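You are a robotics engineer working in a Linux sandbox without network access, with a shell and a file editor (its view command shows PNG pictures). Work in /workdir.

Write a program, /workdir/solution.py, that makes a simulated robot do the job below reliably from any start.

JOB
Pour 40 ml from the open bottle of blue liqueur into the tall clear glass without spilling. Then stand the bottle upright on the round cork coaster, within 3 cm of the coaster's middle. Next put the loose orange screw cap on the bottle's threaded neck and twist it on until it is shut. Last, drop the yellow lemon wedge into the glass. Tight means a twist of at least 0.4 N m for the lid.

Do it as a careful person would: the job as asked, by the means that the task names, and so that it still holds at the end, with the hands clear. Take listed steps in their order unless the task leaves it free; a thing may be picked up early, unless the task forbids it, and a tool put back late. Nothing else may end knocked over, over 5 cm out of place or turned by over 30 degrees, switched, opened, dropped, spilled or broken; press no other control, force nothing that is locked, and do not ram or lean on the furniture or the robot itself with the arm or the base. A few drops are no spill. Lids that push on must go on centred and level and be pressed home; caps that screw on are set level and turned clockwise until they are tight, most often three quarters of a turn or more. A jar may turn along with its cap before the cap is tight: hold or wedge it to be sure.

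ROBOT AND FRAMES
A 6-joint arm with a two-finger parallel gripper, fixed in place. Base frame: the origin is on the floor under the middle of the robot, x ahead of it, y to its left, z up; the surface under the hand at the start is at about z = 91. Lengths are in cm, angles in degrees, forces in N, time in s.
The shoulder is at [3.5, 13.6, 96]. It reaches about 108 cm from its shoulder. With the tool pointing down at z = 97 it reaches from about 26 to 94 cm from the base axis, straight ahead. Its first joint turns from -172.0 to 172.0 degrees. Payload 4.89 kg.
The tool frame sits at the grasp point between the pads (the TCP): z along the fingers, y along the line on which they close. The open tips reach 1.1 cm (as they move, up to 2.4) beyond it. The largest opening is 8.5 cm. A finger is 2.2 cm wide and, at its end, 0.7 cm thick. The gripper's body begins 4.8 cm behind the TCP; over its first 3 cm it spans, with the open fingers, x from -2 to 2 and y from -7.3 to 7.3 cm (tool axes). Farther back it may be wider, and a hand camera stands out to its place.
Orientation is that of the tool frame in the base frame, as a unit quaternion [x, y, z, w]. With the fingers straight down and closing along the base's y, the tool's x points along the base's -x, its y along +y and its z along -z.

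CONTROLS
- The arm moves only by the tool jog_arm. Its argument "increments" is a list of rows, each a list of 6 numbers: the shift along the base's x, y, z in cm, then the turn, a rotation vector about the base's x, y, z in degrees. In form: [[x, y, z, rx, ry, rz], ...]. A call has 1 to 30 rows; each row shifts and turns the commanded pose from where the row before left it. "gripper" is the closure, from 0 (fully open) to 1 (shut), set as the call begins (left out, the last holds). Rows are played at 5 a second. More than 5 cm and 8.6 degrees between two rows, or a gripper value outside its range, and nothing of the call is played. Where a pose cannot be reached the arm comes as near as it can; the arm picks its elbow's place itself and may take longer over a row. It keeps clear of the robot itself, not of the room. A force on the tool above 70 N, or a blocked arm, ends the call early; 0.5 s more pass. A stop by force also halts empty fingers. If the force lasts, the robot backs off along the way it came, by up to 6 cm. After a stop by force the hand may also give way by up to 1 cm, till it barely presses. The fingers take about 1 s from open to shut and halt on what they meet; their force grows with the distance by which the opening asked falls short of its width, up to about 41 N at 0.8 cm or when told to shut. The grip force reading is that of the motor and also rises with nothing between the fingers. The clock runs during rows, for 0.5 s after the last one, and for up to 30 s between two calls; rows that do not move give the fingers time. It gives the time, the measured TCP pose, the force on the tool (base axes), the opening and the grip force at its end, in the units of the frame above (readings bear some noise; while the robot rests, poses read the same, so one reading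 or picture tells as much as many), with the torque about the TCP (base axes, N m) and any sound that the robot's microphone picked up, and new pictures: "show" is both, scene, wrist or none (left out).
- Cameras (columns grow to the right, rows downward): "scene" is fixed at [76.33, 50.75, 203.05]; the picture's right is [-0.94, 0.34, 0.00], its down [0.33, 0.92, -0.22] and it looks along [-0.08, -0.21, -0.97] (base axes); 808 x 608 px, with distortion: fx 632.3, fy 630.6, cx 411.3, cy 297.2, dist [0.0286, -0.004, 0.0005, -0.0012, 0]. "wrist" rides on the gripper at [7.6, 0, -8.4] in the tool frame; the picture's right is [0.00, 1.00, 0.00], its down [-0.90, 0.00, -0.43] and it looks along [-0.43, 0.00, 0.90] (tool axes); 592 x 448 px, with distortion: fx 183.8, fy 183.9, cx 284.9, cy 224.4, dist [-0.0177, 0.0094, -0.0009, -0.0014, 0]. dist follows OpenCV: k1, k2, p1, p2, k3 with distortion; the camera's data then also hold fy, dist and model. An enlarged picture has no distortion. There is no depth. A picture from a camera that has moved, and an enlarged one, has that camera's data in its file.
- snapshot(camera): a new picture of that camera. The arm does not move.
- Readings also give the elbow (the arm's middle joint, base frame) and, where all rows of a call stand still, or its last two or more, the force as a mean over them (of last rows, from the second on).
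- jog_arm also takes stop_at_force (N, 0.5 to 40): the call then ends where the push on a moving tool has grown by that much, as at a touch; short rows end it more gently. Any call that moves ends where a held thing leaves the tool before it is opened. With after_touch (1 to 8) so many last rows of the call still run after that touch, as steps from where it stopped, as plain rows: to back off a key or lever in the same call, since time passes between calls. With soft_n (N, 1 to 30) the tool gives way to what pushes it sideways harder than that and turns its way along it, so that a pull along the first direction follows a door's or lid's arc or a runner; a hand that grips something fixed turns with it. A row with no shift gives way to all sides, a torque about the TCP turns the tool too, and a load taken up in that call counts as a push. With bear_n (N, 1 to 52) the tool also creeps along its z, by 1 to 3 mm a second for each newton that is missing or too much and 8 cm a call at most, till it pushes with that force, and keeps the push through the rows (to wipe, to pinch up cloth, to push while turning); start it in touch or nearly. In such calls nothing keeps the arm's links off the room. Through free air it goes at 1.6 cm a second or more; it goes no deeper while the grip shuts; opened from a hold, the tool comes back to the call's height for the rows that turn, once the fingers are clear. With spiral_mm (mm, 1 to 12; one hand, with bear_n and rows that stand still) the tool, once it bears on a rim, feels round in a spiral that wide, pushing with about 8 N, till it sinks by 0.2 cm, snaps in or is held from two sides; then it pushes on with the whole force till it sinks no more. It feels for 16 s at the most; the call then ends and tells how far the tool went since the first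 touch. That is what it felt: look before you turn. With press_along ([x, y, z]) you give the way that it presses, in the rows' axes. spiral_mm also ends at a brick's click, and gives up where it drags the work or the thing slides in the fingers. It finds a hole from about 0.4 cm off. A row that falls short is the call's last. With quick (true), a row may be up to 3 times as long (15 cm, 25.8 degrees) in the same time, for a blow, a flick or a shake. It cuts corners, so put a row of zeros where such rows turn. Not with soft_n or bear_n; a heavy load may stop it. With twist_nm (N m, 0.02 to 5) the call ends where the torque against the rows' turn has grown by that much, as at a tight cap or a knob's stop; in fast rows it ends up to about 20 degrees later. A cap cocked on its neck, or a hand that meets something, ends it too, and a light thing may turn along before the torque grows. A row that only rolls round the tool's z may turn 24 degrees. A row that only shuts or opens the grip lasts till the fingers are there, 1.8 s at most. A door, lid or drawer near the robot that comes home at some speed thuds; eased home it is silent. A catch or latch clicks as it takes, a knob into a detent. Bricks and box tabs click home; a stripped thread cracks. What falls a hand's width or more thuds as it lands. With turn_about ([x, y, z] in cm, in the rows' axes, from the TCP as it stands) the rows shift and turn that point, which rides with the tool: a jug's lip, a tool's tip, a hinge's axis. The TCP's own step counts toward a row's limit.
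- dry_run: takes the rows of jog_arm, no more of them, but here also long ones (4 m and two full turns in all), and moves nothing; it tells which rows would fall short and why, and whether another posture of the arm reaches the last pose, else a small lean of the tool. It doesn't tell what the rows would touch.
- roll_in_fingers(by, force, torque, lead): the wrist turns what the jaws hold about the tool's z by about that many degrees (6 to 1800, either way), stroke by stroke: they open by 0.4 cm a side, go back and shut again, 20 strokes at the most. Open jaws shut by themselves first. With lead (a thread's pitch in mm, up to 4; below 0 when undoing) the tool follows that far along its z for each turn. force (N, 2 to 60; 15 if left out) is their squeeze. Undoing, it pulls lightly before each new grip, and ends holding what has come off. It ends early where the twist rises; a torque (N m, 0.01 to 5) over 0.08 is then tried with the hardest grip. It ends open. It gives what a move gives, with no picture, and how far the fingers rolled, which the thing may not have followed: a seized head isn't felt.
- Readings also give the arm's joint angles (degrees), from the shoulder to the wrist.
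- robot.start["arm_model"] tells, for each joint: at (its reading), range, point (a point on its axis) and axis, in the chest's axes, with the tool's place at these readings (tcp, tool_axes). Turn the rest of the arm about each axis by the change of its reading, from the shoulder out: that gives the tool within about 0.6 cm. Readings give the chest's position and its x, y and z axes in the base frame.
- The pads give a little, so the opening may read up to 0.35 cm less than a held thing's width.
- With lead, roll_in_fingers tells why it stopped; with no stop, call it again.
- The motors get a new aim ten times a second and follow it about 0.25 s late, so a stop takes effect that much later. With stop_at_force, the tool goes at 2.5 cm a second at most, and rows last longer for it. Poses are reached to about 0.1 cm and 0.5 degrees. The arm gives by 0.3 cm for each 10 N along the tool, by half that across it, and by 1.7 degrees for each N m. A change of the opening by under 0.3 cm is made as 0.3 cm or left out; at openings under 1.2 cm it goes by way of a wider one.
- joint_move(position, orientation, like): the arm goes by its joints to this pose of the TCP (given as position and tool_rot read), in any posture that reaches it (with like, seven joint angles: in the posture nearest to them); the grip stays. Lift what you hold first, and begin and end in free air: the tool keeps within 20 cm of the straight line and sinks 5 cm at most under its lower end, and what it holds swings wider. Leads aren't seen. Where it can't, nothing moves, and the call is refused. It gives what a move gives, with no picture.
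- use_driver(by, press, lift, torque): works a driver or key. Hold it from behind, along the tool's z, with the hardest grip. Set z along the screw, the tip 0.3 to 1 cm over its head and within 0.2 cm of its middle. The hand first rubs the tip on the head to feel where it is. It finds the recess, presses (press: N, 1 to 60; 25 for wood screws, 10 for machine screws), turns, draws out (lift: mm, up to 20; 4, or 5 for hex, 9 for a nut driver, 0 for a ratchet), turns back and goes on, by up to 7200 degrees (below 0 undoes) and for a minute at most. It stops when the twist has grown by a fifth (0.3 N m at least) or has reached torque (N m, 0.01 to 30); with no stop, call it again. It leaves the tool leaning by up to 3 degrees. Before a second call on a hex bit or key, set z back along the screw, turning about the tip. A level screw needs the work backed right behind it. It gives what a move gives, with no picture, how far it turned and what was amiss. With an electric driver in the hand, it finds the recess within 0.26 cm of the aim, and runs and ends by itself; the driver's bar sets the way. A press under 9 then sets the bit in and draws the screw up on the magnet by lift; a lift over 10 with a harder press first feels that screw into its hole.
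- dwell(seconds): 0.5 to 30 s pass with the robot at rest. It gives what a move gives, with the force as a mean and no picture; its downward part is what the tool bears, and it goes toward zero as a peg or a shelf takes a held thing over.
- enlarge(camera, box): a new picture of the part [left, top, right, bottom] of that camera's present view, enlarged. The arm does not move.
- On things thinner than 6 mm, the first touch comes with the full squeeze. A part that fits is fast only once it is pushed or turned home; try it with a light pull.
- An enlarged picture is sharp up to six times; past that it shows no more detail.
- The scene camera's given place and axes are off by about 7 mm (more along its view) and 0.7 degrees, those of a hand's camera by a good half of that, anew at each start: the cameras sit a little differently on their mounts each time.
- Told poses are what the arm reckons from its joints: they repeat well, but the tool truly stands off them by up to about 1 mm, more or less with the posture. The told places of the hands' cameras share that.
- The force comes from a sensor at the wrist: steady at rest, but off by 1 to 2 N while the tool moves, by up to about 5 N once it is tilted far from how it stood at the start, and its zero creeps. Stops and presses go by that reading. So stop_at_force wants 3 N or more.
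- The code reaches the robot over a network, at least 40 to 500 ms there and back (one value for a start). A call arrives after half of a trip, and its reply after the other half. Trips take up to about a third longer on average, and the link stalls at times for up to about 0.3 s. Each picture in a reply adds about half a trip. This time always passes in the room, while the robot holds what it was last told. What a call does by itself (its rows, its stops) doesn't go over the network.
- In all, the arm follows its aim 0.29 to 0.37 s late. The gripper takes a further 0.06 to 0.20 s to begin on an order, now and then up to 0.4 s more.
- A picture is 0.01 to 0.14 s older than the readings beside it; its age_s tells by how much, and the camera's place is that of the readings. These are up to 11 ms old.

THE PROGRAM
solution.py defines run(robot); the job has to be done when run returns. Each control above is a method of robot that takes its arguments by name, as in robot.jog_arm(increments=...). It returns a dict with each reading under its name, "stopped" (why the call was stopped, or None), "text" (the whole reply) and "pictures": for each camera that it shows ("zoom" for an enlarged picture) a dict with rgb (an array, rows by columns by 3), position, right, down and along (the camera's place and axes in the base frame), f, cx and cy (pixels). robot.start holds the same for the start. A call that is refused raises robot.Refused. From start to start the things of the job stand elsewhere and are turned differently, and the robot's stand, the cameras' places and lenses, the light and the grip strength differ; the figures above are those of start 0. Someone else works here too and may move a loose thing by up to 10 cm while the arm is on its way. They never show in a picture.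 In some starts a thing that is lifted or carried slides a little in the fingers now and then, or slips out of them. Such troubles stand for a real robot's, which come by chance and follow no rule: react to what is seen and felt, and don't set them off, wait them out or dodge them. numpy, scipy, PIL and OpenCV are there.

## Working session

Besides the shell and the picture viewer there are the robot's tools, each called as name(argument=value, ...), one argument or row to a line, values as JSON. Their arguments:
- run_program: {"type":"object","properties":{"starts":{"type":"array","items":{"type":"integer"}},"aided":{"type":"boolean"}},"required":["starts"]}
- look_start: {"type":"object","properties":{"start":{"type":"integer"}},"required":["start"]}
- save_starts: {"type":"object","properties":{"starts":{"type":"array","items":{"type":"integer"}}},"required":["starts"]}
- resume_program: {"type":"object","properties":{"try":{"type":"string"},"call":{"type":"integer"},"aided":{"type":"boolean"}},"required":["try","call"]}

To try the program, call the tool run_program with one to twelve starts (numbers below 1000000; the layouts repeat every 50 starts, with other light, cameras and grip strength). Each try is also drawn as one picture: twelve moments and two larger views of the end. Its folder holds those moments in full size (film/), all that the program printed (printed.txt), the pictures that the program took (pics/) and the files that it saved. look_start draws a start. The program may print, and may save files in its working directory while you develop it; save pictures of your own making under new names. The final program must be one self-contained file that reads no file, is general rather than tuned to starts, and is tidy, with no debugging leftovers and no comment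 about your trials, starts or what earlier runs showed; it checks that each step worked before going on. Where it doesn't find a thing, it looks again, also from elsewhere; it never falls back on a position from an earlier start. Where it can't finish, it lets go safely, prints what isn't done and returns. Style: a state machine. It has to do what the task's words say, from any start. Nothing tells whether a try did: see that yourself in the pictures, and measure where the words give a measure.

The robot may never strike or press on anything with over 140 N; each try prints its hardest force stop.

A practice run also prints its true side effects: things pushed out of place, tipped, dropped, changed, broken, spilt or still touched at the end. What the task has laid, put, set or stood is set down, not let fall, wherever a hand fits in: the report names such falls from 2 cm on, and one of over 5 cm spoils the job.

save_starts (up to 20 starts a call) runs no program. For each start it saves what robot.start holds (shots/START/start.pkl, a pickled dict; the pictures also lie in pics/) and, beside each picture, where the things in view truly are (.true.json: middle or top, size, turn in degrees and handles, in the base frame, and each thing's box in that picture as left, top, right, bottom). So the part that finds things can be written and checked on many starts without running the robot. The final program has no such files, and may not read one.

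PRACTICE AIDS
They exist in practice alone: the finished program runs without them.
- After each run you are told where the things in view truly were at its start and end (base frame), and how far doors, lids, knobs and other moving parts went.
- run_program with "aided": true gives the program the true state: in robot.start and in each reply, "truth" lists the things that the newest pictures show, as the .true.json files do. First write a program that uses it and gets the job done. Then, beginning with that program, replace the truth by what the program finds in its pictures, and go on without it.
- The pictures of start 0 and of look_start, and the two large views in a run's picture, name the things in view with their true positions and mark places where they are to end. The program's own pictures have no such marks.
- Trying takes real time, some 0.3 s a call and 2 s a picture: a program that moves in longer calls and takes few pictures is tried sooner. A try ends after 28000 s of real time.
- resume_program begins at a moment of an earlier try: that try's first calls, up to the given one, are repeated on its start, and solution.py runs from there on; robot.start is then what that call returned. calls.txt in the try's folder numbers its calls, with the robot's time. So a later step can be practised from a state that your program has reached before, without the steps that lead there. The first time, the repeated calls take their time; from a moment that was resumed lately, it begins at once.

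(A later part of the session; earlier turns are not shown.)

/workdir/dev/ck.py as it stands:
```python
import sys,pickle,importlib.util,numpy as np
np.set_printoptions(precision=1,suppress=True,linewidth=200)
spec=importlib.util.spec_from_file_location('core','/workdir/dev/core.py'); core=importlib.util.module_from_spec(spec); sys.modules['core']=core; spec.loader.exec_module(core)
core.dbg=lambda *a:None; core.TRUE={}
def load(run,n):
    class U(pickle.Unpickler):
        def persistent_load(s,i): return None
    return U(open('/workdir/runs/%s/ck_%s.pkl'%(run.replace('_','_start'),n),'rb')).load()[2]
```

run_program(
  starts=[292,252,125,209,603,604],
  aided=true,
)

```text
start 292: the program ran to its end; ended at 138 s after 36 calls; force stops 0; side effects: lemon wedge is still touched; picture: runs/082_start292/film.png
truly, at the start (base frame, cm): blue curacao bottle middle [73.0, 43.3, 105.9], turned 118.0 degrees; tall glass middle [93.2, 19.3, 98.5], turned -169.0 degrees; coaster middle [53.5, 13.0, 91.3], turned 134.0 degrees; lemon wedge middle [90.1, -8.8, 91.9], turned -22.0 degrees
truly, at the end (base frame, cm): blue curacao bottle middle [73.0, 43.3, 105.9], turned 118.0 degrees; tall glass middle [93.2, 19.3, 98.5], turned -169.0 degrees; coaster middle [53.5, 13.0, 91.3], turned 134.0 degrees; lemon wedge middle [90.0, -8.7, 97.8], turned -23.0 degrees; lime wedge middle [102.1, 10.0, 91.9], turned -135.0 degrees; lid middle [64.3, 7.8, 92.2], turned -135.0 degrees; plug middle [132.8, -2.4, 92.6], turned -45.0 degrees
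truly, parts that move: top bar sink unit drawer slides from 0 (shut) to 475 (open) mm: 0 at the start, 0 to 0 on the way, 0 at the end; second bar sink unit drawer slides from 0 (shut) to 475 (open) mm: 0 at the start, 0 to 0 on the way, 0 at the end
Not done: drop the lemon wedge into the glass

start 252: the program ran to its end; ended at 94 s after 28 calls; force stops 0; side effects: lemon wedge is still touched; picture: runs/082_start252/film.png
truly, at the start (base frame, cm): blue curacao bottle middle [65.1, 57.6, 105.9], turned -161.0 degrees; tall glass middle [86.8, -2.9, 98.5], turned 151.0 degrees; coaster middle [58.6, 33.6, 91.3], turned 8.0 degrees; lemon wedge middle [58.6, -2.0, 91.9], turned -143.0 degrees
truly, at the end (base frame, cm): blue curacao bottle middle [65.1, 57.6, 105.9], turned -161.0 degrees; tall glass middle [86.8, -2.9, 98.5], turned 151.0 degrees; coaster middle [58.6, 33.6, 91.3], turned 8.0 degrees; lemon wedge middle [58.6, -2.0, 97.9], turned -143.0 degrees; lid middle [46.0, 5.0, 92.2], turned 180.0 degrees; lime wedge middle [66.8, -20.2, 91.9], turned 180.0 degrees
truly, parts that move: top bar sink unit drawer slides from 0 (shut) to 475 (open) mm: 0 at the start, 0 to 0 on the way, 0 at the end; second bar sink unit drawer slides from 0 (shut) to 475 (open) mm: 0 at the start, 0 to 0 on the way, 0 at the end
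Not done: drop the lemon wedge into the glass

start 125: the program ran to its end; ended at 73 s after 27 calls; force stops 0; side effects: lemon wedge is still touched; picture: runs/082_start125/film.png
truly, at the start (base frame, cm): blue curacao bottle middle [50.7, 46.3, 105.9], turned 134.0 degrees; tall glass middle [89.4, 8.6, 98.5], turned -27.0 degrees; coaster middle [43.4, 25.3, 91.3], turned 53.0 degrees; lemon wedge middle [84.7, -22.1, 91.9], turned 141.0 degrees
truly, at the end (base frame, cm): blue curacao bottle middle [50.7, 46.3, 105.9], turned 134.0 degrees; tall glass middle [89.4, 8.6, 98.5], turned -27.0 degrees; coaster middle [43.4, 25.3, 91.3], turned 53.0 degrees; lemon wedge middle [84.6, -22.2, 97.9], turned 140.0 degrees; lime wedge middle [93.3, -0.2, 91.9], turned -135.0 degrees; lid middle [64.3, 14.9, 92.2], turned -135.0 degrees
truly, parts that move: top bar sink unit drawer slides from 0 (shut) to 475 (open) mm: 0 at the start, 0 to 0 on the way, 0 at the end; second bar sink unit drawer slides from 0 (shut) to 475 (open) mm: 0 at the start, 0 to 0 on the way, 0 at the end
Not done: drop the lemon wedge into the glass

start 209: the program ran to its end; ended at 99 s after 35 calls; force stops 0; side effects: lemon wedge is still touched; picture: runs/082_start209/film.png
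truly, at the start (base frame, cm): blue curacao bottle middle [37.9, 44.7, 105.9], turned 5.0 degrees; tall glass middle [92.1, 36.3, 98.5], turned 116.0 degrees; coaster middle [75.2, 25.0, 91.3], turned 129.0 degrees; lemon wedge middle [92.0, 12.6, 91.9], turned -7.0 degrees
truly, at the end (base frame, cm): blue curacao bottle middle [37.9, 44.7, 105.9], turned 5.0 degrees; tall glass middle [92.1, 36.3, 98.5], turned 116.0 degrees; coaster middle [75.2, 25.0, 91.3], turned 129.0 degrees; lemon wedge middle [91.9, 12.6, 97.8], turned -7.0 degrees; lid middle [71.4, 14.8, 92.2], turned -135.0 degrees
truly, parts that move: top bar sink unit drawer slides from 0 (shut) to 475 (open) mm: 0 at the start, 0 to 0 on the way, 0 at the end; second bar sink unit drawer slides from 0 (shut) to 475 (open) mm: 0 at the start, 0 to 0 on the way, 0 at the end
Not done: drop the lemon wedge into the glass

start 603: the program ran to its end; ended at 99 s after 27 calls; force stops 0; side effects: lemon wedge is still touched; picture: runs/082_start603/film.png
truly, at the start (base frame, cm): blue curacao bottle middle [51.4, 47.9, 105.9], turned 116.0 degrees; tall glass middle [74.0, 28.1, 98.5], turned 41.0 degrees; coaster middle [59.0, 27.4, 91.3], turned 139.0 degrees; lemon wedge middle [75.2, 6.8, 91.9], turned 52.0 degrees
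truly, at the end (base frame, cm): blue curacao bottle middle [51.4, 47.9, 105.9], turned 116.0 degrees; tall glass middle [74.0, 28.1, 98.5], turned 41.0 degrees; coaster middle [59.0, 27.4, 91.3], turned 139.0 degrees; lemon wedge middle [75.2, 6.9, 97.9], turned 52.0 degrees; lid middle [64.3, 14.9, 92.2], turned -135.0 degrees; lime wedge middle [93.0, 0.1, 91.9], turned -135.0 degrees
truly, parts that move: top bar sink unit drawer slides from 0 (shut) to 475 (open) mm: 0 at the start, 0 to 0 on the way, 0 at the end; second bar sink unit drawer slides from 0 (shut) to 475 (open) mm: 0 at the start, 0 to 0 on the way, 0 at the end
Not done: drop the lemon wedge into the glass

start 604: the program ran to its end; ended at 109 s after 36 calls; force stops 0; side effects: lemon wedge is still touched; picture: runs/082_start604/film.png
truly, at the start (base frame, cm): blue curacao bottle middle [47.6, 31.2, 105.9], turned 5.0 degrees; tall glass middle [91.5, 37.2, 98.5], turned 91.0 degrees; coaster middle [65.0, 44.1, 91.3], turned -9.0 degrees; lemon wedge middle [68.3, 30.2, 91.9], turned 37.0 degrees
truly, at the end (base frame, cm): blue curacao bottle middle [47.6, 31.2, 105.9], turned 5.0 degrees; tall glass middle [91.5, 37.2, 98.5], turned 91.0 degrees; coaster middle [65.0, 44.1, 91.3], turned -9.0 degrees; lemon wedge middle [68.1, 30.1, 97.8], turned 37.0 degrees; lid middle [64.3, 14.9, 92.2], turned -135.0 degrees
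truly, parts that move: top bar sink unit drawer slides from 0 (shut) to 475 (open) mm: 0 at the start, 0 to 0 on the way, 0 at the end; second bar sink unit drawer slides from 0 (shut) to 475 (open) mm: 0 at the start, 0 to 0 on the way, 0 at the end
Not done: drop the lemon wedge into the glass
```

```bash
cd /workdir/dev; cp v6.py ../solution.py; for d in ../runs/082_*; do echo $d; grep -h "CREEP\|STATE\|TROUBLE" $d/log.txt; done
```

```text
../runs/082_start125
STATE survey call 0
STATE calibrate call 0
STATE take_lemon call 11
STATE drop_lemon call 19
CREEP start t 0 [0.1  0.03 1.5 ] gap 4.52 tilt 0
CREEP out t 4 [0.07 0.05 1.51] gap 4.52 tilt 10
CREEP back t 8 [0.06 0.03 1.51] gap 4.52 tilt 0
CREEP out t 13 [0.12 0.04 1.52] gap 4.52 tilt 9
CREEP back t 17 [0.1  0.05 1.47] gap 4.52 tilt 0
CREEP out t 21 [0.06 0.02 1.48] gap 4.52 tilt 10
CREEP back t 25 [ 0.1  -0.03  1.54] gap 4.52 tilt 0
CREEP out t 29 [ 0.09 -0.    1.54] gap 4.52 tilt 10
CREEP back t 33 [0.15 0.02 1.49] gap 4.52 tilt 0
../runs/082_start209
STATE survey call 0
STATE calibrate call 0
STATE take_lemon call 11
STATE drop_lemon call 19
CREEP start t 0 [-0.01  0.02  1.56] gap 4.49 tilt 0
CREEP out t 8 [-0.02  0.03  1.6 ] gap 4.49 tilt 37
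CREEP back t 17 [0.02 0.09 1.58] gap 4.49 tilt 1
CREEP out t 25 [-0.04 -0.01  1.55] gap 4.49 tilt 37
CREEP back t 34 [ 0.  -0.   1.6] gap 4.49 tilt 0
CREEP out t 42 [-0.07 -0.04  1.61] gap 4.49 tilt 37
CREEP back t 50 [0.01 0.08 1.58] gap 4.49 tilt 0
CREEP out t 59 [-0.06 -0.01  1.6 ] gap 4.49 tilt 37
CREEP back t 67 [0.02 0.01 1.61] gap 4.49 tilt 0
../runs/082_start252
STATE survey call 0
STATE calibrate call 0
STATE take_lemon call 11
STATE drop_lemon call 20
CREEP start t 0 [0.09 0.07 1.56] gap 4.51 tilt 0
CREEP out t 7 [0.12 0.05 1.53] gap 4.51 tilt 9
CREEP back t 14 [0.08 0.13 1.57] gap 4.51 tilt 0
CREEP out t 21 [0.09 0.03 1.5 ] gap 4.51 tilt 9
CREEP back t 28 [0.06 0.07 1.58] gap 4.51 tilt 0
CREEP out t 34 [0.11 0.06 1.53] gap 4.51 tilt 9
CREEP back t 41 [0.09 0.06 1.54] gap 4.51 tilt 0
CREEP out t 48 [0.12 0.14 1.51] gap 4.51 tilt 10
CREEP back t 55 [0.04 0.08 1.53] gap 4.51 tilt 0
../runs/082_start292
STATE survey call 0
STATE calibrate call 0
STATE take_lemon call 11
STATE drop_lemon call 20
CREEP start t 0 [-0.32  0.03  1.66] gap 4.45 tilt 0
CREEP out t 12 [-0.26 -0.08  1.65] gap 4.45 tilt 13
CREEP back t 24 [-0.29 -0.03  1.63] gap 4.45 tilt 0
CREEP out t 37 [-0.25 -0.06  1.67] gap 4.45 tilt 13
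CREEP back t 49 [-0.27  0.02  1.61] gap 4.45 tilt 0
CREEP out t 61 [-0.28 -0.02  1.59] gap 4.45 tilt 13
CREEP back t 73 [-0.27 -0.06  1.64] gap 4.45 tilt 0
CREEP out t 85 [-0.27 -0.07  1.58] gap 4.45 tilt 13
CREEP back t 97 [-0.27 -0.03  1.63] gap 4.45 tilt 0
../runs/082_start603
STATE survey call 0
STATE calibrate call 0
STATE take_lemon call 11
STATE drop_lemon call 19
CREEP start t 0 [0.04 0.05 1.47] gap 4.56 tilt 0
CREEP out t 7 [0.01 0.01 1.42] gap 4.56 tilt 10
CREEP back t 14 [0.08 0.04 1.41] gap 4.56 tilt 0
CREEP out t 21 [ 0.02 -0.01  1.42] gap 4.56 tilt 10
CREEP back t 28 [0.02 0.05 1.44] gap 4.56 tilt 0
CREEP out t 34 [ 0.05 -0.02  1.45] gap 4.56 tilt 10
CREEP back t 41 [0.08 0.03 1.45] gap 4.56 tilt 0
CREEP out t 48 [0.09 0.   1.47] gap 4.56 tilt 10
CREEP back t 55 [ 0.05 -0.03  1.42] gap 4.56 tilt 0
../runs/082_start604
STATE survey call 0
STATE calibrate call 0
STATE take_lemon call 11
STATE drop_lemon call 20
CREEP start t 0 [-0.1  -0.1   1.46] gap 4.52 tilt 0
CREEP out t 9 [-0.1  -0.1   1.49] gap 4.52 tilt 40
CREEP back t 18 [-0.08 -0.09  1.47] gap 4.52 tilt 0
CREEP out t 26 [-0.11 -0.07  1.57] gap 4.52 tilt 40
CREEP back t 35 [-0.13 -0.02  1.53] gap 4.52 tilt 0
CREEP out t 44 [-0.14 -0.11  1.54] gap 4.52 tilt 40
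CREEP back t 52 [-0.02 -0.04  1.56] gap 4.52 tilt 0
CREEP out t 61 [-0.15 -0.08  1.53] gap 4.52 tilt 40
CREEP back t 70 [-0.06 -0.02  1.48] gap 4.52 tilt 0
```

```bash
cd /workdir/dev; cat src/c_vision.py; cat sim.py; cat ed.py final.py
```

```text
# ---------------------------------------------------------------- pictures

class View:
    """A picture with its camera; `mount` (shift, turn) corrects the camera's told pose."""

    def __init__(self, picture, mount):
        self.rgb = picture["rgb"].astype(np.float32)
        self.told_place = np.array(picture["position"], float)
        self.told_axes = np.column_stack([picture[axis] for axis in ("right", "down", "along")])
        self.focal = np.array([picture["f"], picture.get("fy") or picture["f"]])
        self.middle = np.array([picture["cx"], picture["cy"]])
        self.size = np.array(self.rgb.shape[1::-1])
        self.lens = np.zeros(5) if picture.get("dist") is None else np.array(picture["dist"], float)
        self.place, self.axes = self.mounted(mount)

    def mounted(self, mount):
        return self.told_place + self.told_axes @ mount[:3], self.told_axes @ turn(mount[3:], 1)

    def rays(self, points):
        """The points in the camera's own axes."""
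        return (np.asarray(points, float) - self.place) @ self.axes

    def landing(self, rays, heights, mount):
        """Where rays would meet their heights if the camera were mounted otherwise."""
        place, axes = self.mounted(mount)
        rays = rays @ axes.T
        return place[:2] + rays[..., :2] * ((heights - place[2]) / rays[..., 2])[..., None]

    def pixels(self, points):
        rays = self.rays(points)
        x, y = np.moveaxis(rays[..., :2] / np.maximum(rays[..., 2:], 0.01), -1, 0).clip(-2, 2)
        k1, k2, p1, p2, k3 = self.lens
        r2 = x * x + y * y
        gain = 1 + r2 * (k1 + r2 * (k2 + r2 * k3))
        return self.middle + self.focal * np.stack([x * gain + 2 * p1 * x * y + p2 * (r2 + 2 * x * x),
                                                    y * gain + 2 * p2 * x * y + p1 * (r2 + 2 * y * y)], -1)

    def shows(self, points):
        pixels = self.pixels(points)
        return ((pixels >= 0) & (pixels <= self.size - 1)).all(-1)

    def colours(self, grid):
        """The picture resampled at a grid of points in space."""
        pixels = self.pixels(grid).astype(np.float32)
        pitch = np.median(norm(np.diff(pixels, axis=1), axis=-1))
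        source = blur(self.rgb, min(0.45 * pitch, 6)) if pitch > 1.5 else self.rgb
        return cv2.remap(source, pixels, None, cv2.INTER_LINEAR, borderMode=cv2.BORDER_REPLICATE)


def level_grid(spot, half, step, height):
    span = np.arange(-half, half + step / 2, step)
    x, y = np.meshgrid(spot[0] + span, spot[1] + span)
    return np.dstack([x, y, np.full_like(x, COUNTER + height)])


def blur(image, sigma):
    return cv2.GaussianBlur(image, (0, 0), sigma)


def lightness(colours):
    return np.log(colours.mean(-1) + 15)


def tints(colours):
    """Red against blue, and green against red, each as a share of the brightness."""
    red, green, blue = np.moveaxis(colours, -1, 0)
    total = red + green + blue + 40
    return (red - blue) / total, (green - red) / total


def shifted(image, right, down):
    move = np.float32([[1, 0, right], [0, 1, down]])
    return cv2.warpAffine(image, move, image.shape[::-1], flags=cv2.INTER_LINEAR | cv2.WARP_INVERSE_MAP,
                          borderMode=cv2.BORDER_REPLICATE)


def ring_score(image, radius, width, full, count):
    """For each pixel, how much of the circle round it is a thin ridge `full` high (0 to 1)."""
    score = np.zeros_like(image)
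    for angle in np.arange(count) * 2 * np.pi / count:
        c, s = np.cos(angle), np.sin(angle)
        ridge = image - np.maximum(shifted(image, width * c, width * s), shifted(image, -width * c, -width * s))
        score += shifted(np.clip(ridge / full, 0, 1), radius * c, radius * s)
    return score / count


def summit(grid, score, least):
    """The middle of the highest peak of a score, or None if it is too low."""
    top = grid[np.unravel_index(score.argmax(), score.shape)]
    weights = np.maximum(score - 0.8 * score.max(), 0) * (norm(grid - top, axis=-1) < 0.6)
    return np.tensordot(weights, grid[..., :2], 2) / weights.sum() if score.max() >= least else None


def find_bottle(view, spot, half, base=0.0):
    """A dark mouth over an orange collar over blue liquid."""
    step = 0.16 if half > 8 else 0.08
    grid = level_grid(spot, half, step, base + BOTTLE_HEIGHT)
    mouth = ring_score(-blur(lightness(view.colours(grid)), 0.06 / step), MOUTH_RADIUS / step, 0.4 / step, 0.1, 16)
    warm = tints(view.colours(grid - (BOTTLE_HEIGHT - COLLAR_TOP + 0.2) * UP))[0]
    collar = ring_score(blur(warm, 0.11 / step), 1.6 / step, 0.7 / step, 0.05, 16)
    warm = tints(view.colours(grid - 16 * UP))[0]
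    blue = blur(np.clip((cv2.blur(warm, (int(20 / step),) * 2) - warm) / 0.05, 0, 1), 1.5 / step)
    return summit(grid, np.cbrt(mouth * collar * blue) * view.shows(grid), 0.5)


def find_glass(view, spot, half, empty):
    """A thin dark ring at the height of the rim, and not one that is filled with cork.

    An empty glass is hardly darker than the counter, but for the fruit that may be seen through it.
    """
    step = 0.14 if half > 8 else 0.07
    grid = level_grid(spot, half + RIM_RADIUS + 1, step, GLASS_HEIGHT)
    colours = view.colours(grid)
    light = blur(lightness(colours), 0.09 / step)
    score = ring_score(-light, RIM_RADIUS / step, 0.45 / step, 0.06, 28) * view.shows(grid)
    score *= abs(grid[..., :2] - spot).max(-1) <= half
    if half > 8:
        warm, leaf = (tint - np.median(tint) for tint in tints(colours))
        plain = np.float32(cv2.dilate(warm + leaf / 2, np.ones((3, 3))) < 0.04)
        shade = blur((cv2.blur(light, (int(12 / step),) * 2) - light) * plain, 1.2 / step)
        score *= (blur(plain, 1.2 / step) > 0.15) * np.clip(1.8 - empty * shade / 0.15, 0, 1)
    return summit(grid, score, 0.62 if half > 15 else 0.52)


def find_low_things(view, spot, half, height, covered):
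    """Coaster, cap and wedges by colour and size: {name: (spot, azimuth of its length)}.

    What lies behind the upright cylinders (spot, radius, height) in `covered` is left out.
    """
    step = 0.2 if half > 8 else 0.08
    grid = level_grid(spot, half, step, height)
    warm, leaf = (tint - np.median(tint) for tint in tints(view.colours(grid)))
    yellow = blur(warm + leaf / 2, 0.12 / step) * view.shows(grid)
    rays = grid - view.place
    for axis, radius, tall in covered:
        share = ((axis - view.place[:2]) * rays[..., :2]).sum(-1) / (rays[..., :2] ** 2 + 1e-6).sum(-1)
        top = max((COUNTER + tall - view.place[2]) / rays[0, 0, 2], 0)
        nearest = view.place[:2] + share.clip(top, 1)[..., None] * rays[..., :2]
        yellow[norm(nearest - axis, axis=-1) < radius] = 0
    count, labels, stats, _ = cv2.connectedComponentsWithStats((yellow > 0.05).astype(np.uint8))
    found = {}
    for label in range(1, count):
        if stats[label, cv2.CC_STAT_AREA] * step ** 2 < 3:
            continue
        blob = labels == label
        strength = np.percentile(yellow[blob], 80)
        blob &= yellow > strength / 2
        points = grid[blob][:, :2]
        spreads, directions = np.linalg.eigh(np.cov(points.T))
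        width, length = 4 * np.sqrt(np.maximum(spreads, 0))
        hue = np.median(leaf[blob] / np.maximum(warm[blob], 0.01))
        misfits = {
            "coaster": [(width - 9.7) / 1.5, (length - 9.8) / 1.2, (hue + 0.45) / 0.25],
            "cap": [(width - 3.35) / 0.7, (length - 3.9) / 1.4, (hue + 0.45) / 0.25],
            "lemon": [(width - 2.1) / 0.9, (length - 4.7) / 1.2, (hue + 0.17) / 0.2],
            "lime": [(width - 2.2) / 1.0, (length - 4.5) / 1.2, (hue - 0.45) / 0.35],
        }
        name = min(misfits, key=lambda key: norm(misfits[key]))
        misfit = norm(misfits[name]) + max(0.09 - strength, 0) * 40
        rank = misfit + norm(points.mean(0) - spot) / half
        if misfit < 1.5 and rank < found.get(name, [np.inf])[0]:
            found[name] = rank, points.mean(0), azimuth_of(directions[:, 1])
    return {name: (spot, lengthwise) for name, (_, spot, lengthwise) in found.items()}


def counter_edges(view, spots):
    """The two directions of the counter's edges, from the straight lines round the things."""
    grid = level_grid(np.mean(spots, 0), 55, 0.3, 0)
    light = blur(lightness(view.colours(grid)), 1.0)
    slope = cv2.Scharr(light, cv2.CV_32F, 1, 0) + 1j * cv2.Scharr(light, cv2.CV_32F, 0, 1)
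    weights = np.minimum(abs(slope), 1.0) ** 2 * cv2.erode(view.shows(grid).astype(np.uint8), np.ones((9, 9)))
    angles = np.degrees(np.angle(slope)) % 90
    votes = np.bincount(np.round(angles).astype(int).ravel() % 90, weights.ravel(), 90)
    return turn(UP, np.argmax(sum(np.roll(votes, k) for k in range(-2, 3))))[:2, :2]


def outline(view, spot, radius, foot, top, reach):
    """Points on the outline of an upright orange cylinder, each at the height of the edge that forms it."""
    angles = np.radians(np.arange(0, 360, 4))
    outward = np.column_stack([np.cos(angles), np.sin(angles), 0 * angles])
    rim = at(spot, 0) + radius * outward
    facing = ((view.place - rim) * outward).sum(1) > 0
    rim[:, 2] += np.where(facing, foot, top)
    offsets = np.linspace(-reach, reach, 61)
    scans = rim[:, None] + offsets[:, None] * outward[:, None]
    colours = cv2.GaussianBlur(view.colours(scans), (0, 1), 1.2)
    warm = tints(colours)[0]
    drop = warm[:, :-6] - warm[:, 6:]
    rows = np.arange(len(angles))
    near = abs(np.arange(drop.shape[1]) - drop.argmax(1)[:, None]) <= 4
    weights = np.maximum(drop, 0) * near + 1e-9
    edge = (weights * offsets[3:-3]).sum(1) / weights.sum(1)
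    good = (drop[rows, drop.argmax(1)] > 0.035) & view.shows(scans).all(1)
    return (rim + edge[:, None] * outward)[good]


def fit_round(view, spot, radius, foot, top, reaches):
    """The axis of an upright orange cylinder near a spot and the points of its outline; None if it isn't there."""
    for reach in reaches:
        points = outline(view, spot, radius, foot, top, reach)
        if len(points) < 20:
            return None, points
        fit = least_squares(lambda centre: norm(points[:, :2] - centre, axis=1) - radius, spot, loss="cauchy",
                            f_scale=reach / 8)
        spot = fit.x
    return spot if (abs(fit.fun) < reach / 4).sum() >= 22 else None, points


def coaster_edge_shows(view, spot, beside):
    """Whether the edge of a coaster at a spot shows where it is nearest to a point beside it."""
    outward = outline(view, spot, COASTER_RADIUS, 0.0, COASTER_HEIGHT, 1.0)[:, :2] - spot
    near = outward @ heading(azimuth_of(beside[:2] - spot))[:2] > 0.92 * norm(outward, axis=1)
    return (near & (abs(norm(outward, axis=1) - COASTER_RADIUS) < 0.5)).sum() >= 6


def find_collar(view, middle, axes, shifts):
    """The one among the shifts that lays a ring, square to axes[:, 0], on the bottle's orange collar; or None."""
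    warm = blur(tints(view.rgb)[0], 1.0)
    angles = np.radians(np.arange(0, 360, 10))
    ring = np.column_stack([0 * angles, np.cos(angles), np.sin(angles)]) @ axes.T
    points = middle + shifts.reshape(-1, 1, 3) + (COLLAR_RADIUS - 0.13) * ring
    width = int(0.8 * view.focal[0] / norm(middle - view.place)) | 1
    thin = cv2.morphologyEx(warm, cv2.MORPH_TOPHAT, cv2.getStructuringElement(cv2.MORPH_ELLIPSE, (width, width)))
    pixels = view.pixels(points).astype(np.float32)
    score = cv2.remap(np.clip(thin / 0.15, 0, 1), pixels, None, cv2.INTER_LINEAR).mean(1)
    weights = np.maximum(score - 0.92 * score.max(), 0)
    return weights @ shifts.reshape(-1, 3) / weights.sum() if score.max() > 0.5 else None


def find_neck(view, spot, base):
    """The axis of the standing bottle, to a millimetre, from a close-up of its collar; or None."""
    shifts = level_grid((0, 0), 3.0, 0.1, -COUNTER)
    shift = find_collar(view, at(spot, base + (COLLAR_FOOT + COLLAR_TOP) / 2), level(0), shifts)
    if shift is None:
        return None
    return fit_round(view, spot + shift[:2], COLLAR_RADIUS, base + COLLAR_FOOT, base + COLLAR_TOP, (0.4, 0.3))[0]


def bottle_pattern(view, place, axes):
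    """The tints of the label and the liqueur of the upright bottle in a hand at that pose."""
    up, across = np.meshgrid(np.arange(-4.5, 7, 0.1), np.arange(-2.5, 2.5, 0.1))
    return blur(tints(view.colours(place + up[..., None] * UP + across[..., None] * axes[:, 1]))[0], 2).ravel()


def gauge(view, spot):
    """The volume in the glass, from the blue that begins at its floor and ends at the edges of the surface."""
    heights, toward = np.arange(-0.2, 5.8, 0.02), azimuth_of(view.place[:2] - spot)
    arc = BORE_RADIUS * np.array([heading(toward + off) for off in range(-35, 36)])

    def rises(wall):
        """How the blue and the lightness grow up a part of the wall."""
        logs = np.log(blur(view.colours(wall + heights[:, None, None] * UP), 1.0) + 8)
        rise = np.pad(np.sort(logs[8:] - logs[:-8], 1)[:, 11:-11].mean(1), ((4, 4), (0, 0)))
        return rise[:, 2] - rise[:, 0], rise.mean(1)

    def edges(aside):
        axis = at(spot, 0) + aside * heading(toward + 90)
        (blue, light), (far_blue, _) = rises(axis + arc), rises(axis - arc)
        return blue, np.maximum(-light, 0), maximum_filter1d(np.maximum(-far_blue, 0), 7)

    def middle(profile, index):
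        inside = abs(heights - heights[index]) < 0.15
        return np.average(heights[inside], weights=np.maximum(profile[inside] - profile[inside].max() / 2, 1e-9))

    blue, near, far = max(map(edges, np.arange(-9, 10) / 10), key=lambda found: (found[1] * found[2]).max())
    surface = (near * far).argmax()
    floor = blue * (abs(heights - GLASS_FLOOR) < 1.0) * (heights < heights[surface] - 0.12)
    dbg("gauge %.2f floor %.3f near %.3f far %.3f" % (heights[surface], floor.max(), near[surface], far[surface]))
    if floor.max() < 0.02 or near[surface] < 0.03 or far[surface] < 0.04:
        return FILM if min(blue.max(), far.max()) > 0.045 else 0.0
    depth = middle(near, surface) - middle(blue, (floor > 0.6 * floor.max()).argmax() + 2)
    return max(np.pi * BORE_RADIUS ** 2 * (depth - MENISCUS), FILM)


def holds_wedge(view, spot):
    """Whether a yellow patch lies in the blue at the bottom of the glass."""
    grid = level_grid(spot, 6, 0.08, 2.8)
    yellow = sum(tints(view.colours(grid)))
    dbg("yellow", blur(yellow, 3)[norm(grid[..., :2] - spot, axis=-1) < 2.3].max() - np.median(yellow))
    return blur(yellow, 3)[norm(grid[..., :2] - spot, axis=-1) < 2.3].max() > np.median(yellow) + 0.019


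def edge_misses(view, foot):
    """How far the near and the far edge of the held cap's outline stand out from where they should be."""
    points = outline(view, foot[:2], CAP_RADIUS, foot[2] - COUNTER, foot[2] - COUNTER + CAP_HEIGHT, 0.7)
    outward, toward = (points - foot)[:, :2], (view.place - foot)[:2]
    facing = outward @ toward / norm(outward, axis=1) / norm(toward)
    arcs = [norm(outward[side * facing > 0.75], axis=1) - CAP_RADIUS for side in (1, -1)]
    return np.array([np.median(arc) if len(arc) > 5 else np.inf for arc in arcs])


"""kinematic dry run of the whole state machine: python sim.py first last [shake]"""
import sys,json,glob,time,io,contextlib
from ck import *
from core import *
from multiprocessing import Pool
SH={'blue curacao bottle':'bottle','tall glass':'glass','coaster':'coaster','lemon wedge':'lemon','lid':'cap','lime wedge':'lime'}
class Refused(Exception): pass
class Dummy:
    def __getattr__(s,n): return s
    def __call__(s,*a,**k): return s
def one(arg):
    L,seed=arg; rng=np.random.default_rng(1000*L+abs(seed))
    start=pickle.load(open('/workdir/shots/%d/start.pkl'%L,'rb')); start.pop('truth',None)
    class R: pass
    R.start=start; R.Refused=Refused
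    job=Job(R); arm=job.arm; log=[]; W=dict(CACHE[L]['spots']); lw=[CACHE[L]['lw']]; job.room.edges=CACHE[L]['edges']; st={'gap':9,'past':0,'n':0,'t':0,'flips':0}
    if seed>0:
        while True:
            k=rng.choice(['bottle','glass','coaster','lemon','cap']); p=W[k]+rng.uniform(4,10)*heading(rng.uniform(0,360))[:2]
            if all(norm(p-v)>POSTS[k][0][0]+POSTS[n][0][0]+1 for n,v in W.items() if n!=k) and norm(p-BASE[:2])<100: break
        W[k]=p; log.append('moved %s %s'%(k,p))
    def jog(rows,gripper=None,turn_about=None,**o):
        arm.stopped=False; st['n']+=1; arm.time+=0.2*len(rows)+0.8
        if gripper is not None:
            arm.gap=OPEN*(1-gripper)
            if arm.gap<1.4: arm.gap={'take_bottle':7.3,'take_cap':3.4,'take_lemon':1.8}[st['state']]
        if 'bear_n' in o and turn_about is not None and not st.get('sunk'): arm.place=arm.place-1.6*UP; st['sunk']=1
        for r in np.array(rows,float):
            T=turn(r[3:],1); place=arm.place+r[:3]
            if turn_about is not None: place=place+turn_about-T@turn_about; turn_about=T@turn_about
            axes=T@arm.axes; q=joints_for(place,axes,np.sign(arm.joints[4]))
            if q is None or abs(q-arm.joints).max()>45:
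                if st['state']!='calibrate' or q is None: log.append('SHORT %s %s'%(st['state'],arm.joints.round())); return
            arm.place,arm.axes,arm.joints=place,axes,q
            skip={'take_bottle':['bottle'],'stand_bottle':['bottle','coaster'],'take_cap':['cap'],'set_cap':['bottle'],'tighten_cap':['bottle'],'take_lemon':['lemon'],'shift_lemon':['lemon'],'draw_coaster':['coaster']}.get(st['state'],[])
            if st['state'] in('dose','line_up','aim','drop_lemon'): skip=['glass']+['bottle']*(st['state']=='line_up')
            if 'tight' in job.done and st['state']=='tighten_cap': skip=[]
            if st['state'] in('take_lemon','shift_lemon') and 'stood' in job.done: skip=['lemon']
            g,past=job.room.clearance(q,arm.gap,job.load() if job.holding=='bottle' and arm.place[2]>job.grip.height+SLACK+93 else (),skip)
            c,rad=job.room.balls(q,arm.gap,job.load()); c=c[0]
            for n in('glass','bottle'):
                if n in job.room.spots and n not in skip:
                    for pr,ph in POSTS[n]:
                        b,a=norm(c[:,:2]-W[n],axis=1)-pr,c[:,2]-COUNTER-ph; G=(np.where((a>0)&(b>0),np.hypot(a,b),np.maximum(a,b))-rad); g=G.min(); i=G.argmin()
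                        if g<st['gap']: st['gap'],st['where']=g,st['state']+':'+n+' ball%d r%.1f beside %.1f above %.1f'%(i-len(ARM_RADII),rad[i],b[i],a[i])
            st['past']=max(st['past'],past[0])
        arm.force=np.array([0,0,-10.5 if job.holding=='bottle' else 60 if st['state']=='tighten_cap' else 0])
        if st['state']=='tighten_cap' and len(rows)==13: arm.torque=np.array([0,0,.6])
    def touch(shift,force,speed=0):
        jog([[*(shift*{6.5:4.4/6.5,9.0:8/9,12.0:11/12,3.5:0.3,1.3:0.45}.get(round(norm(shift),1),0.8)),0,0,0]]); return True
    def drive(q): arm.joints=q; arm.place,arm.axes,_=skeleton(q); st['flips']+=1
    arm.jog,arm.touch,arm.drive=jog,touch,drive
    def rest(s): arm.time+=s; arm.force=np.array([0,0,-10.5 if job.holding else 60 if st['state']=='tighten_cap' else 0])
    arm.rest=rest; arm.unload=lambda:None
    for cam in(job.scene,job.hand): cam.snapshot=cam.close_up=Dummy()
    def find(view,name,spot,half):
        if name=='lemon': job.lengthwise=lw[0]
        return W[name].copy() if name in W and abs(W[name]-spot).max()<half+2 else None
    job.find=find; job.cap_edges=lambda v,s:np.array([s,s]); job.find_capped=lambda:W['bottle']
    def neck(v,s,b):
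        if seed<0 and st['state']=='stand_bottle' and not st.get('again'): st['again']=1; return np.array(s[:2])+1.5*heading(rng.uniform(0,360))[:2]
        return np.array(s[:2])
    core.find_neck=neck; core.fit_round=lambda v,s,*a:(s,None); core.find_collar=lambda *a:np.zeros(3)
    def collar(view,middle,axes,shifts):
        if seed<=-2 and not st.get('slid'): st['slid']=1; return -({-2:18.2,-3:19.5}[seed]-job.grip.height)*axes[:,0] if job.grip.height>15 else -{-2:6.2,-3:3.0}[seed]*axes[:,0]
        return np.zeros(3)
    core.find_collar=collar
    core.fit_hand_mount=lambda s,spot:(np.zeros(6),spot,0); core.fit_scene_mount=lambda *a:np.zeros(6); core.counter_edges=lambda *a:CACHE[L]['edges']
    core.bottle_pattern=lambda *a:np.arange(5.)
    core.gauge=lambda *a:job.poured+20; core.holds_wedge=core.coaster_edge_shows=lambda *a:True
    if hasattr(job,'gauge'): job.gauge=Dummy(); job.gauge.read=core.gauge
    note=job.note
    def noted(name,spot):
        if st['state'] in('stand_bottle','shift_lemon','give_up'):
            if name=='lemon': lw[0]=azimuth_of(arm.axes[:,1])+90
            W[name]=np.array(spot[:2])
        note(name,spot)
    job.note=noted; step=job.step; seq=[]
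    def stepped(s):
        st['state']=s; seq.append(s); t=time.process_time()
        if s=='draw_coaster':
            try: P=plan_drawing(job.room)
            except Trouble: log.append('TROUBLE draw'); raise
            d=P[1][0]-P[0][0]; g=W['coaster']+(d*(1-0.9/norm(d)))[:2]; log.append('lean %.0f'%np.degrees(np.arccos(min(1,-P[0][1][2,2])))); log.append('draw %.1f'%norm(g-W['coaster'])); W['coaster']=g
        if s=='aim' and 'grip' not in st: st['grip']=(job.grip.height,job.grip.pitch)
        try: return step(s)
        except Trouble as e: log.append('TROUBLE %s %s'%(s,e)); raise
        finally: st['t']=max(st['t'],time.process_time()-t)
    job.step=stepped
    with contextlib.redirect_stdout(io.StringIO()): job.run('survey')
    ok=len(job.done)==5; odd=not ok or any(l.startswith(('TR','SH')) for l in log) or st['gap']<0.3 or st['past']>8
    return ok,odd,'%d/%d %s grip%s gap %.1f %s past %.0f cpu %.0f %s%s'%(L,seed,'ok' if ok else 'FAIL',st.get('grip'),st['gap'],st.get('where'),st['past'],st['t'],'shift ' if 'shift_lemon' in seq else '','; '.join(list(dict.fromkeys(log))[:4]))
def layout(L):
    import t8; r,q,T=t8.room_of(L); return dict(spots=r.spots,lw=T['lemon wedge']['yaw'],edges=r.edges)
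try: CACHE=pickle.load(open('/workdir/dev/layouts.pkl','rb'))
except FileNotFoundError: CACHE=[layout(L) for L in range(50)]; pickle.dump(CACHE,open('/workdir/dev/layouts.pkl','wb'))
if __name__=='__main__':
    jobs=[(L,s) for L in eval(sys.argv[1]) for s in eval(sys.argv[2])] if sys.argv[2]!='-' else eval(sys.argv[1])
    with Pool() as p: res=p.map(one,jobs,1)
    for t in [t for ok,odd,t in sorted(res,key=lambda r:r[0]) if odd or len(sys.argv)>3][:25]: print(t[:200])
    print(sum(r[0] for r in res),'of',len(res))
def sub(p,a,b,cnt=1):
    s=open(p).read(); assert a in s,(p,a); open(p,'w').write(s.replace(a,b) if cnt==0 else s.replace(a,b,cnt))
def cut(p,a,b,new):
    s=open(p).read(); i=s.index(a); j=s.index(b,i); open(p,'w').write(s[:i]+new+s[j:])
A,B,C,D,J=['/workdir/dev/src/%s.py'%n for n in ('a_head','b_room','c_vision','d_robot','e_job')]
"""core.py without its dbg lines -> solution.py"""
import re,ast,builtins
s=open('/workdir/dev/core.py').read()
s=''.join(l for l in s.splitlines(True) if not l.lstrip().startswith('dbg('))
s=s.replace('state = self.step(state)','state = getattr(self, state)()').replace('''    def step(self, state):
        return getattr(self, state)()

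''','').rstrip()+'\n'
assert 'dbg' not in s and 'TRUE' not in s and 'truth' not in s
tree=ast.parse(s)
names=[n.id for n in ast.walk(tree) if isinstance(n,ast.Name) and isinstance(n.ctx,ast.Load)]+[n.attr for n in ast.walk(tree) if isinstance(n,ast.Attribute) and isinstance(n.ctx,ast.Load)]+[n.value for n in ast.walk(tree) if isinstance(n,ast.Constant) and isinstance(n.value,str)]
defs=[n.name for n in ast.walk(tree) if isinstance(n,(ast.FunctionDef,ast.ClassDef))]+[n.id for n in ast.walk(tree) if isinstance(n,ast.Name) and isinstance(n.ctx,ast.Store)]+[n.attr for n in ast.walk(tree) if isinstance(n,ast.Attribute) and isinstance(n.ctx,ast.Store)]+[a.asname or a.name for n in ast.walk(tree) if isinstance(n,(ast.Import,ast.ImportFrom)) for a in n.names]
args=[n.arg for n in ast.walk(tree) if isinstance(n,ast.arg)]+['trouble']
print('unused:',sorted(set(defs+args)-set(names)))
print('undefined:',sorted({n.id for n in ast.walk(tree) if isinstance(n,ast.Name)}-set(defs)-set(args)-set(dir(builtins))))
for f in ast.walk(tree):
    if isinstance(f,ast.FunctionDef):
        st={n.id for n in ast.walk(f) if isinstance(n,ast.Name) and isinstance(n.ctx,ast.Store)}|{a.arg for a in f.args.args}; ld={n.id for n in ast.walk(f) if isinstance(n,ast.Name) and isinstance(n.ctx,ast.Load)}
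        if st-ld-{'_','self'}: print('unused local',f.name,st-ld-{'_','self'})
print('long:',[i+1 for i,l in enumerate(s.split('\n')) if len(l)>120],'lines',s.count('\n'))
open('/workdir/solution.py','w').write(s)
```

```bash
cd /workdir/runs; python - <<'E'
import glob,re,collections
C=collections.Counter()
for f in sorted(glob.glob('*/log.txt')):
    st=None; n=0
    for l in open(f):
        if l.startswith('STATE'): st=l.split()[1]
        if '> MOVED' in l or '> moved' in l:
            k=l.split()[2]
            if 'MOVED' in l: C[(k,st)]+=1
            if k=='glass' and 'MOVED' in l: print(f,st,l.strip()[:140])
for k,v in sorted(C.items()): print(k,v)
E
```

```text
051_start120/log.txt take_bottle > MOVED glass [72.4 43.  98.5] [74.5 43.8 99. ] tilt 17 hand [82.41, 46.5, 107.34]
051_start120/log.txt take_bottle > MOVED glass [74.6 43.8 99. ] [72.4 43.  98.5] tilt 0 hand [82.51, 46.52, 111.27]
('bottle', 'recover') 2
('bottle', 'take_bottle') 12
('bottle', 'take_lemon') 5
('bottle', 'tighten_cap') 2
('cap', 'aim') 1
('cap', 'take_bottle') 1
('cap', 'take_lemon') 6
('cap', 'tighten_cap') 1
('coaster', 'calibrate') 18
('coaster', 'draw_coaster') 15
('coaster', 'take_bottle') 2
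('glass', 'take_bottle') 2
('lemon', 'take_lemon') 3
```

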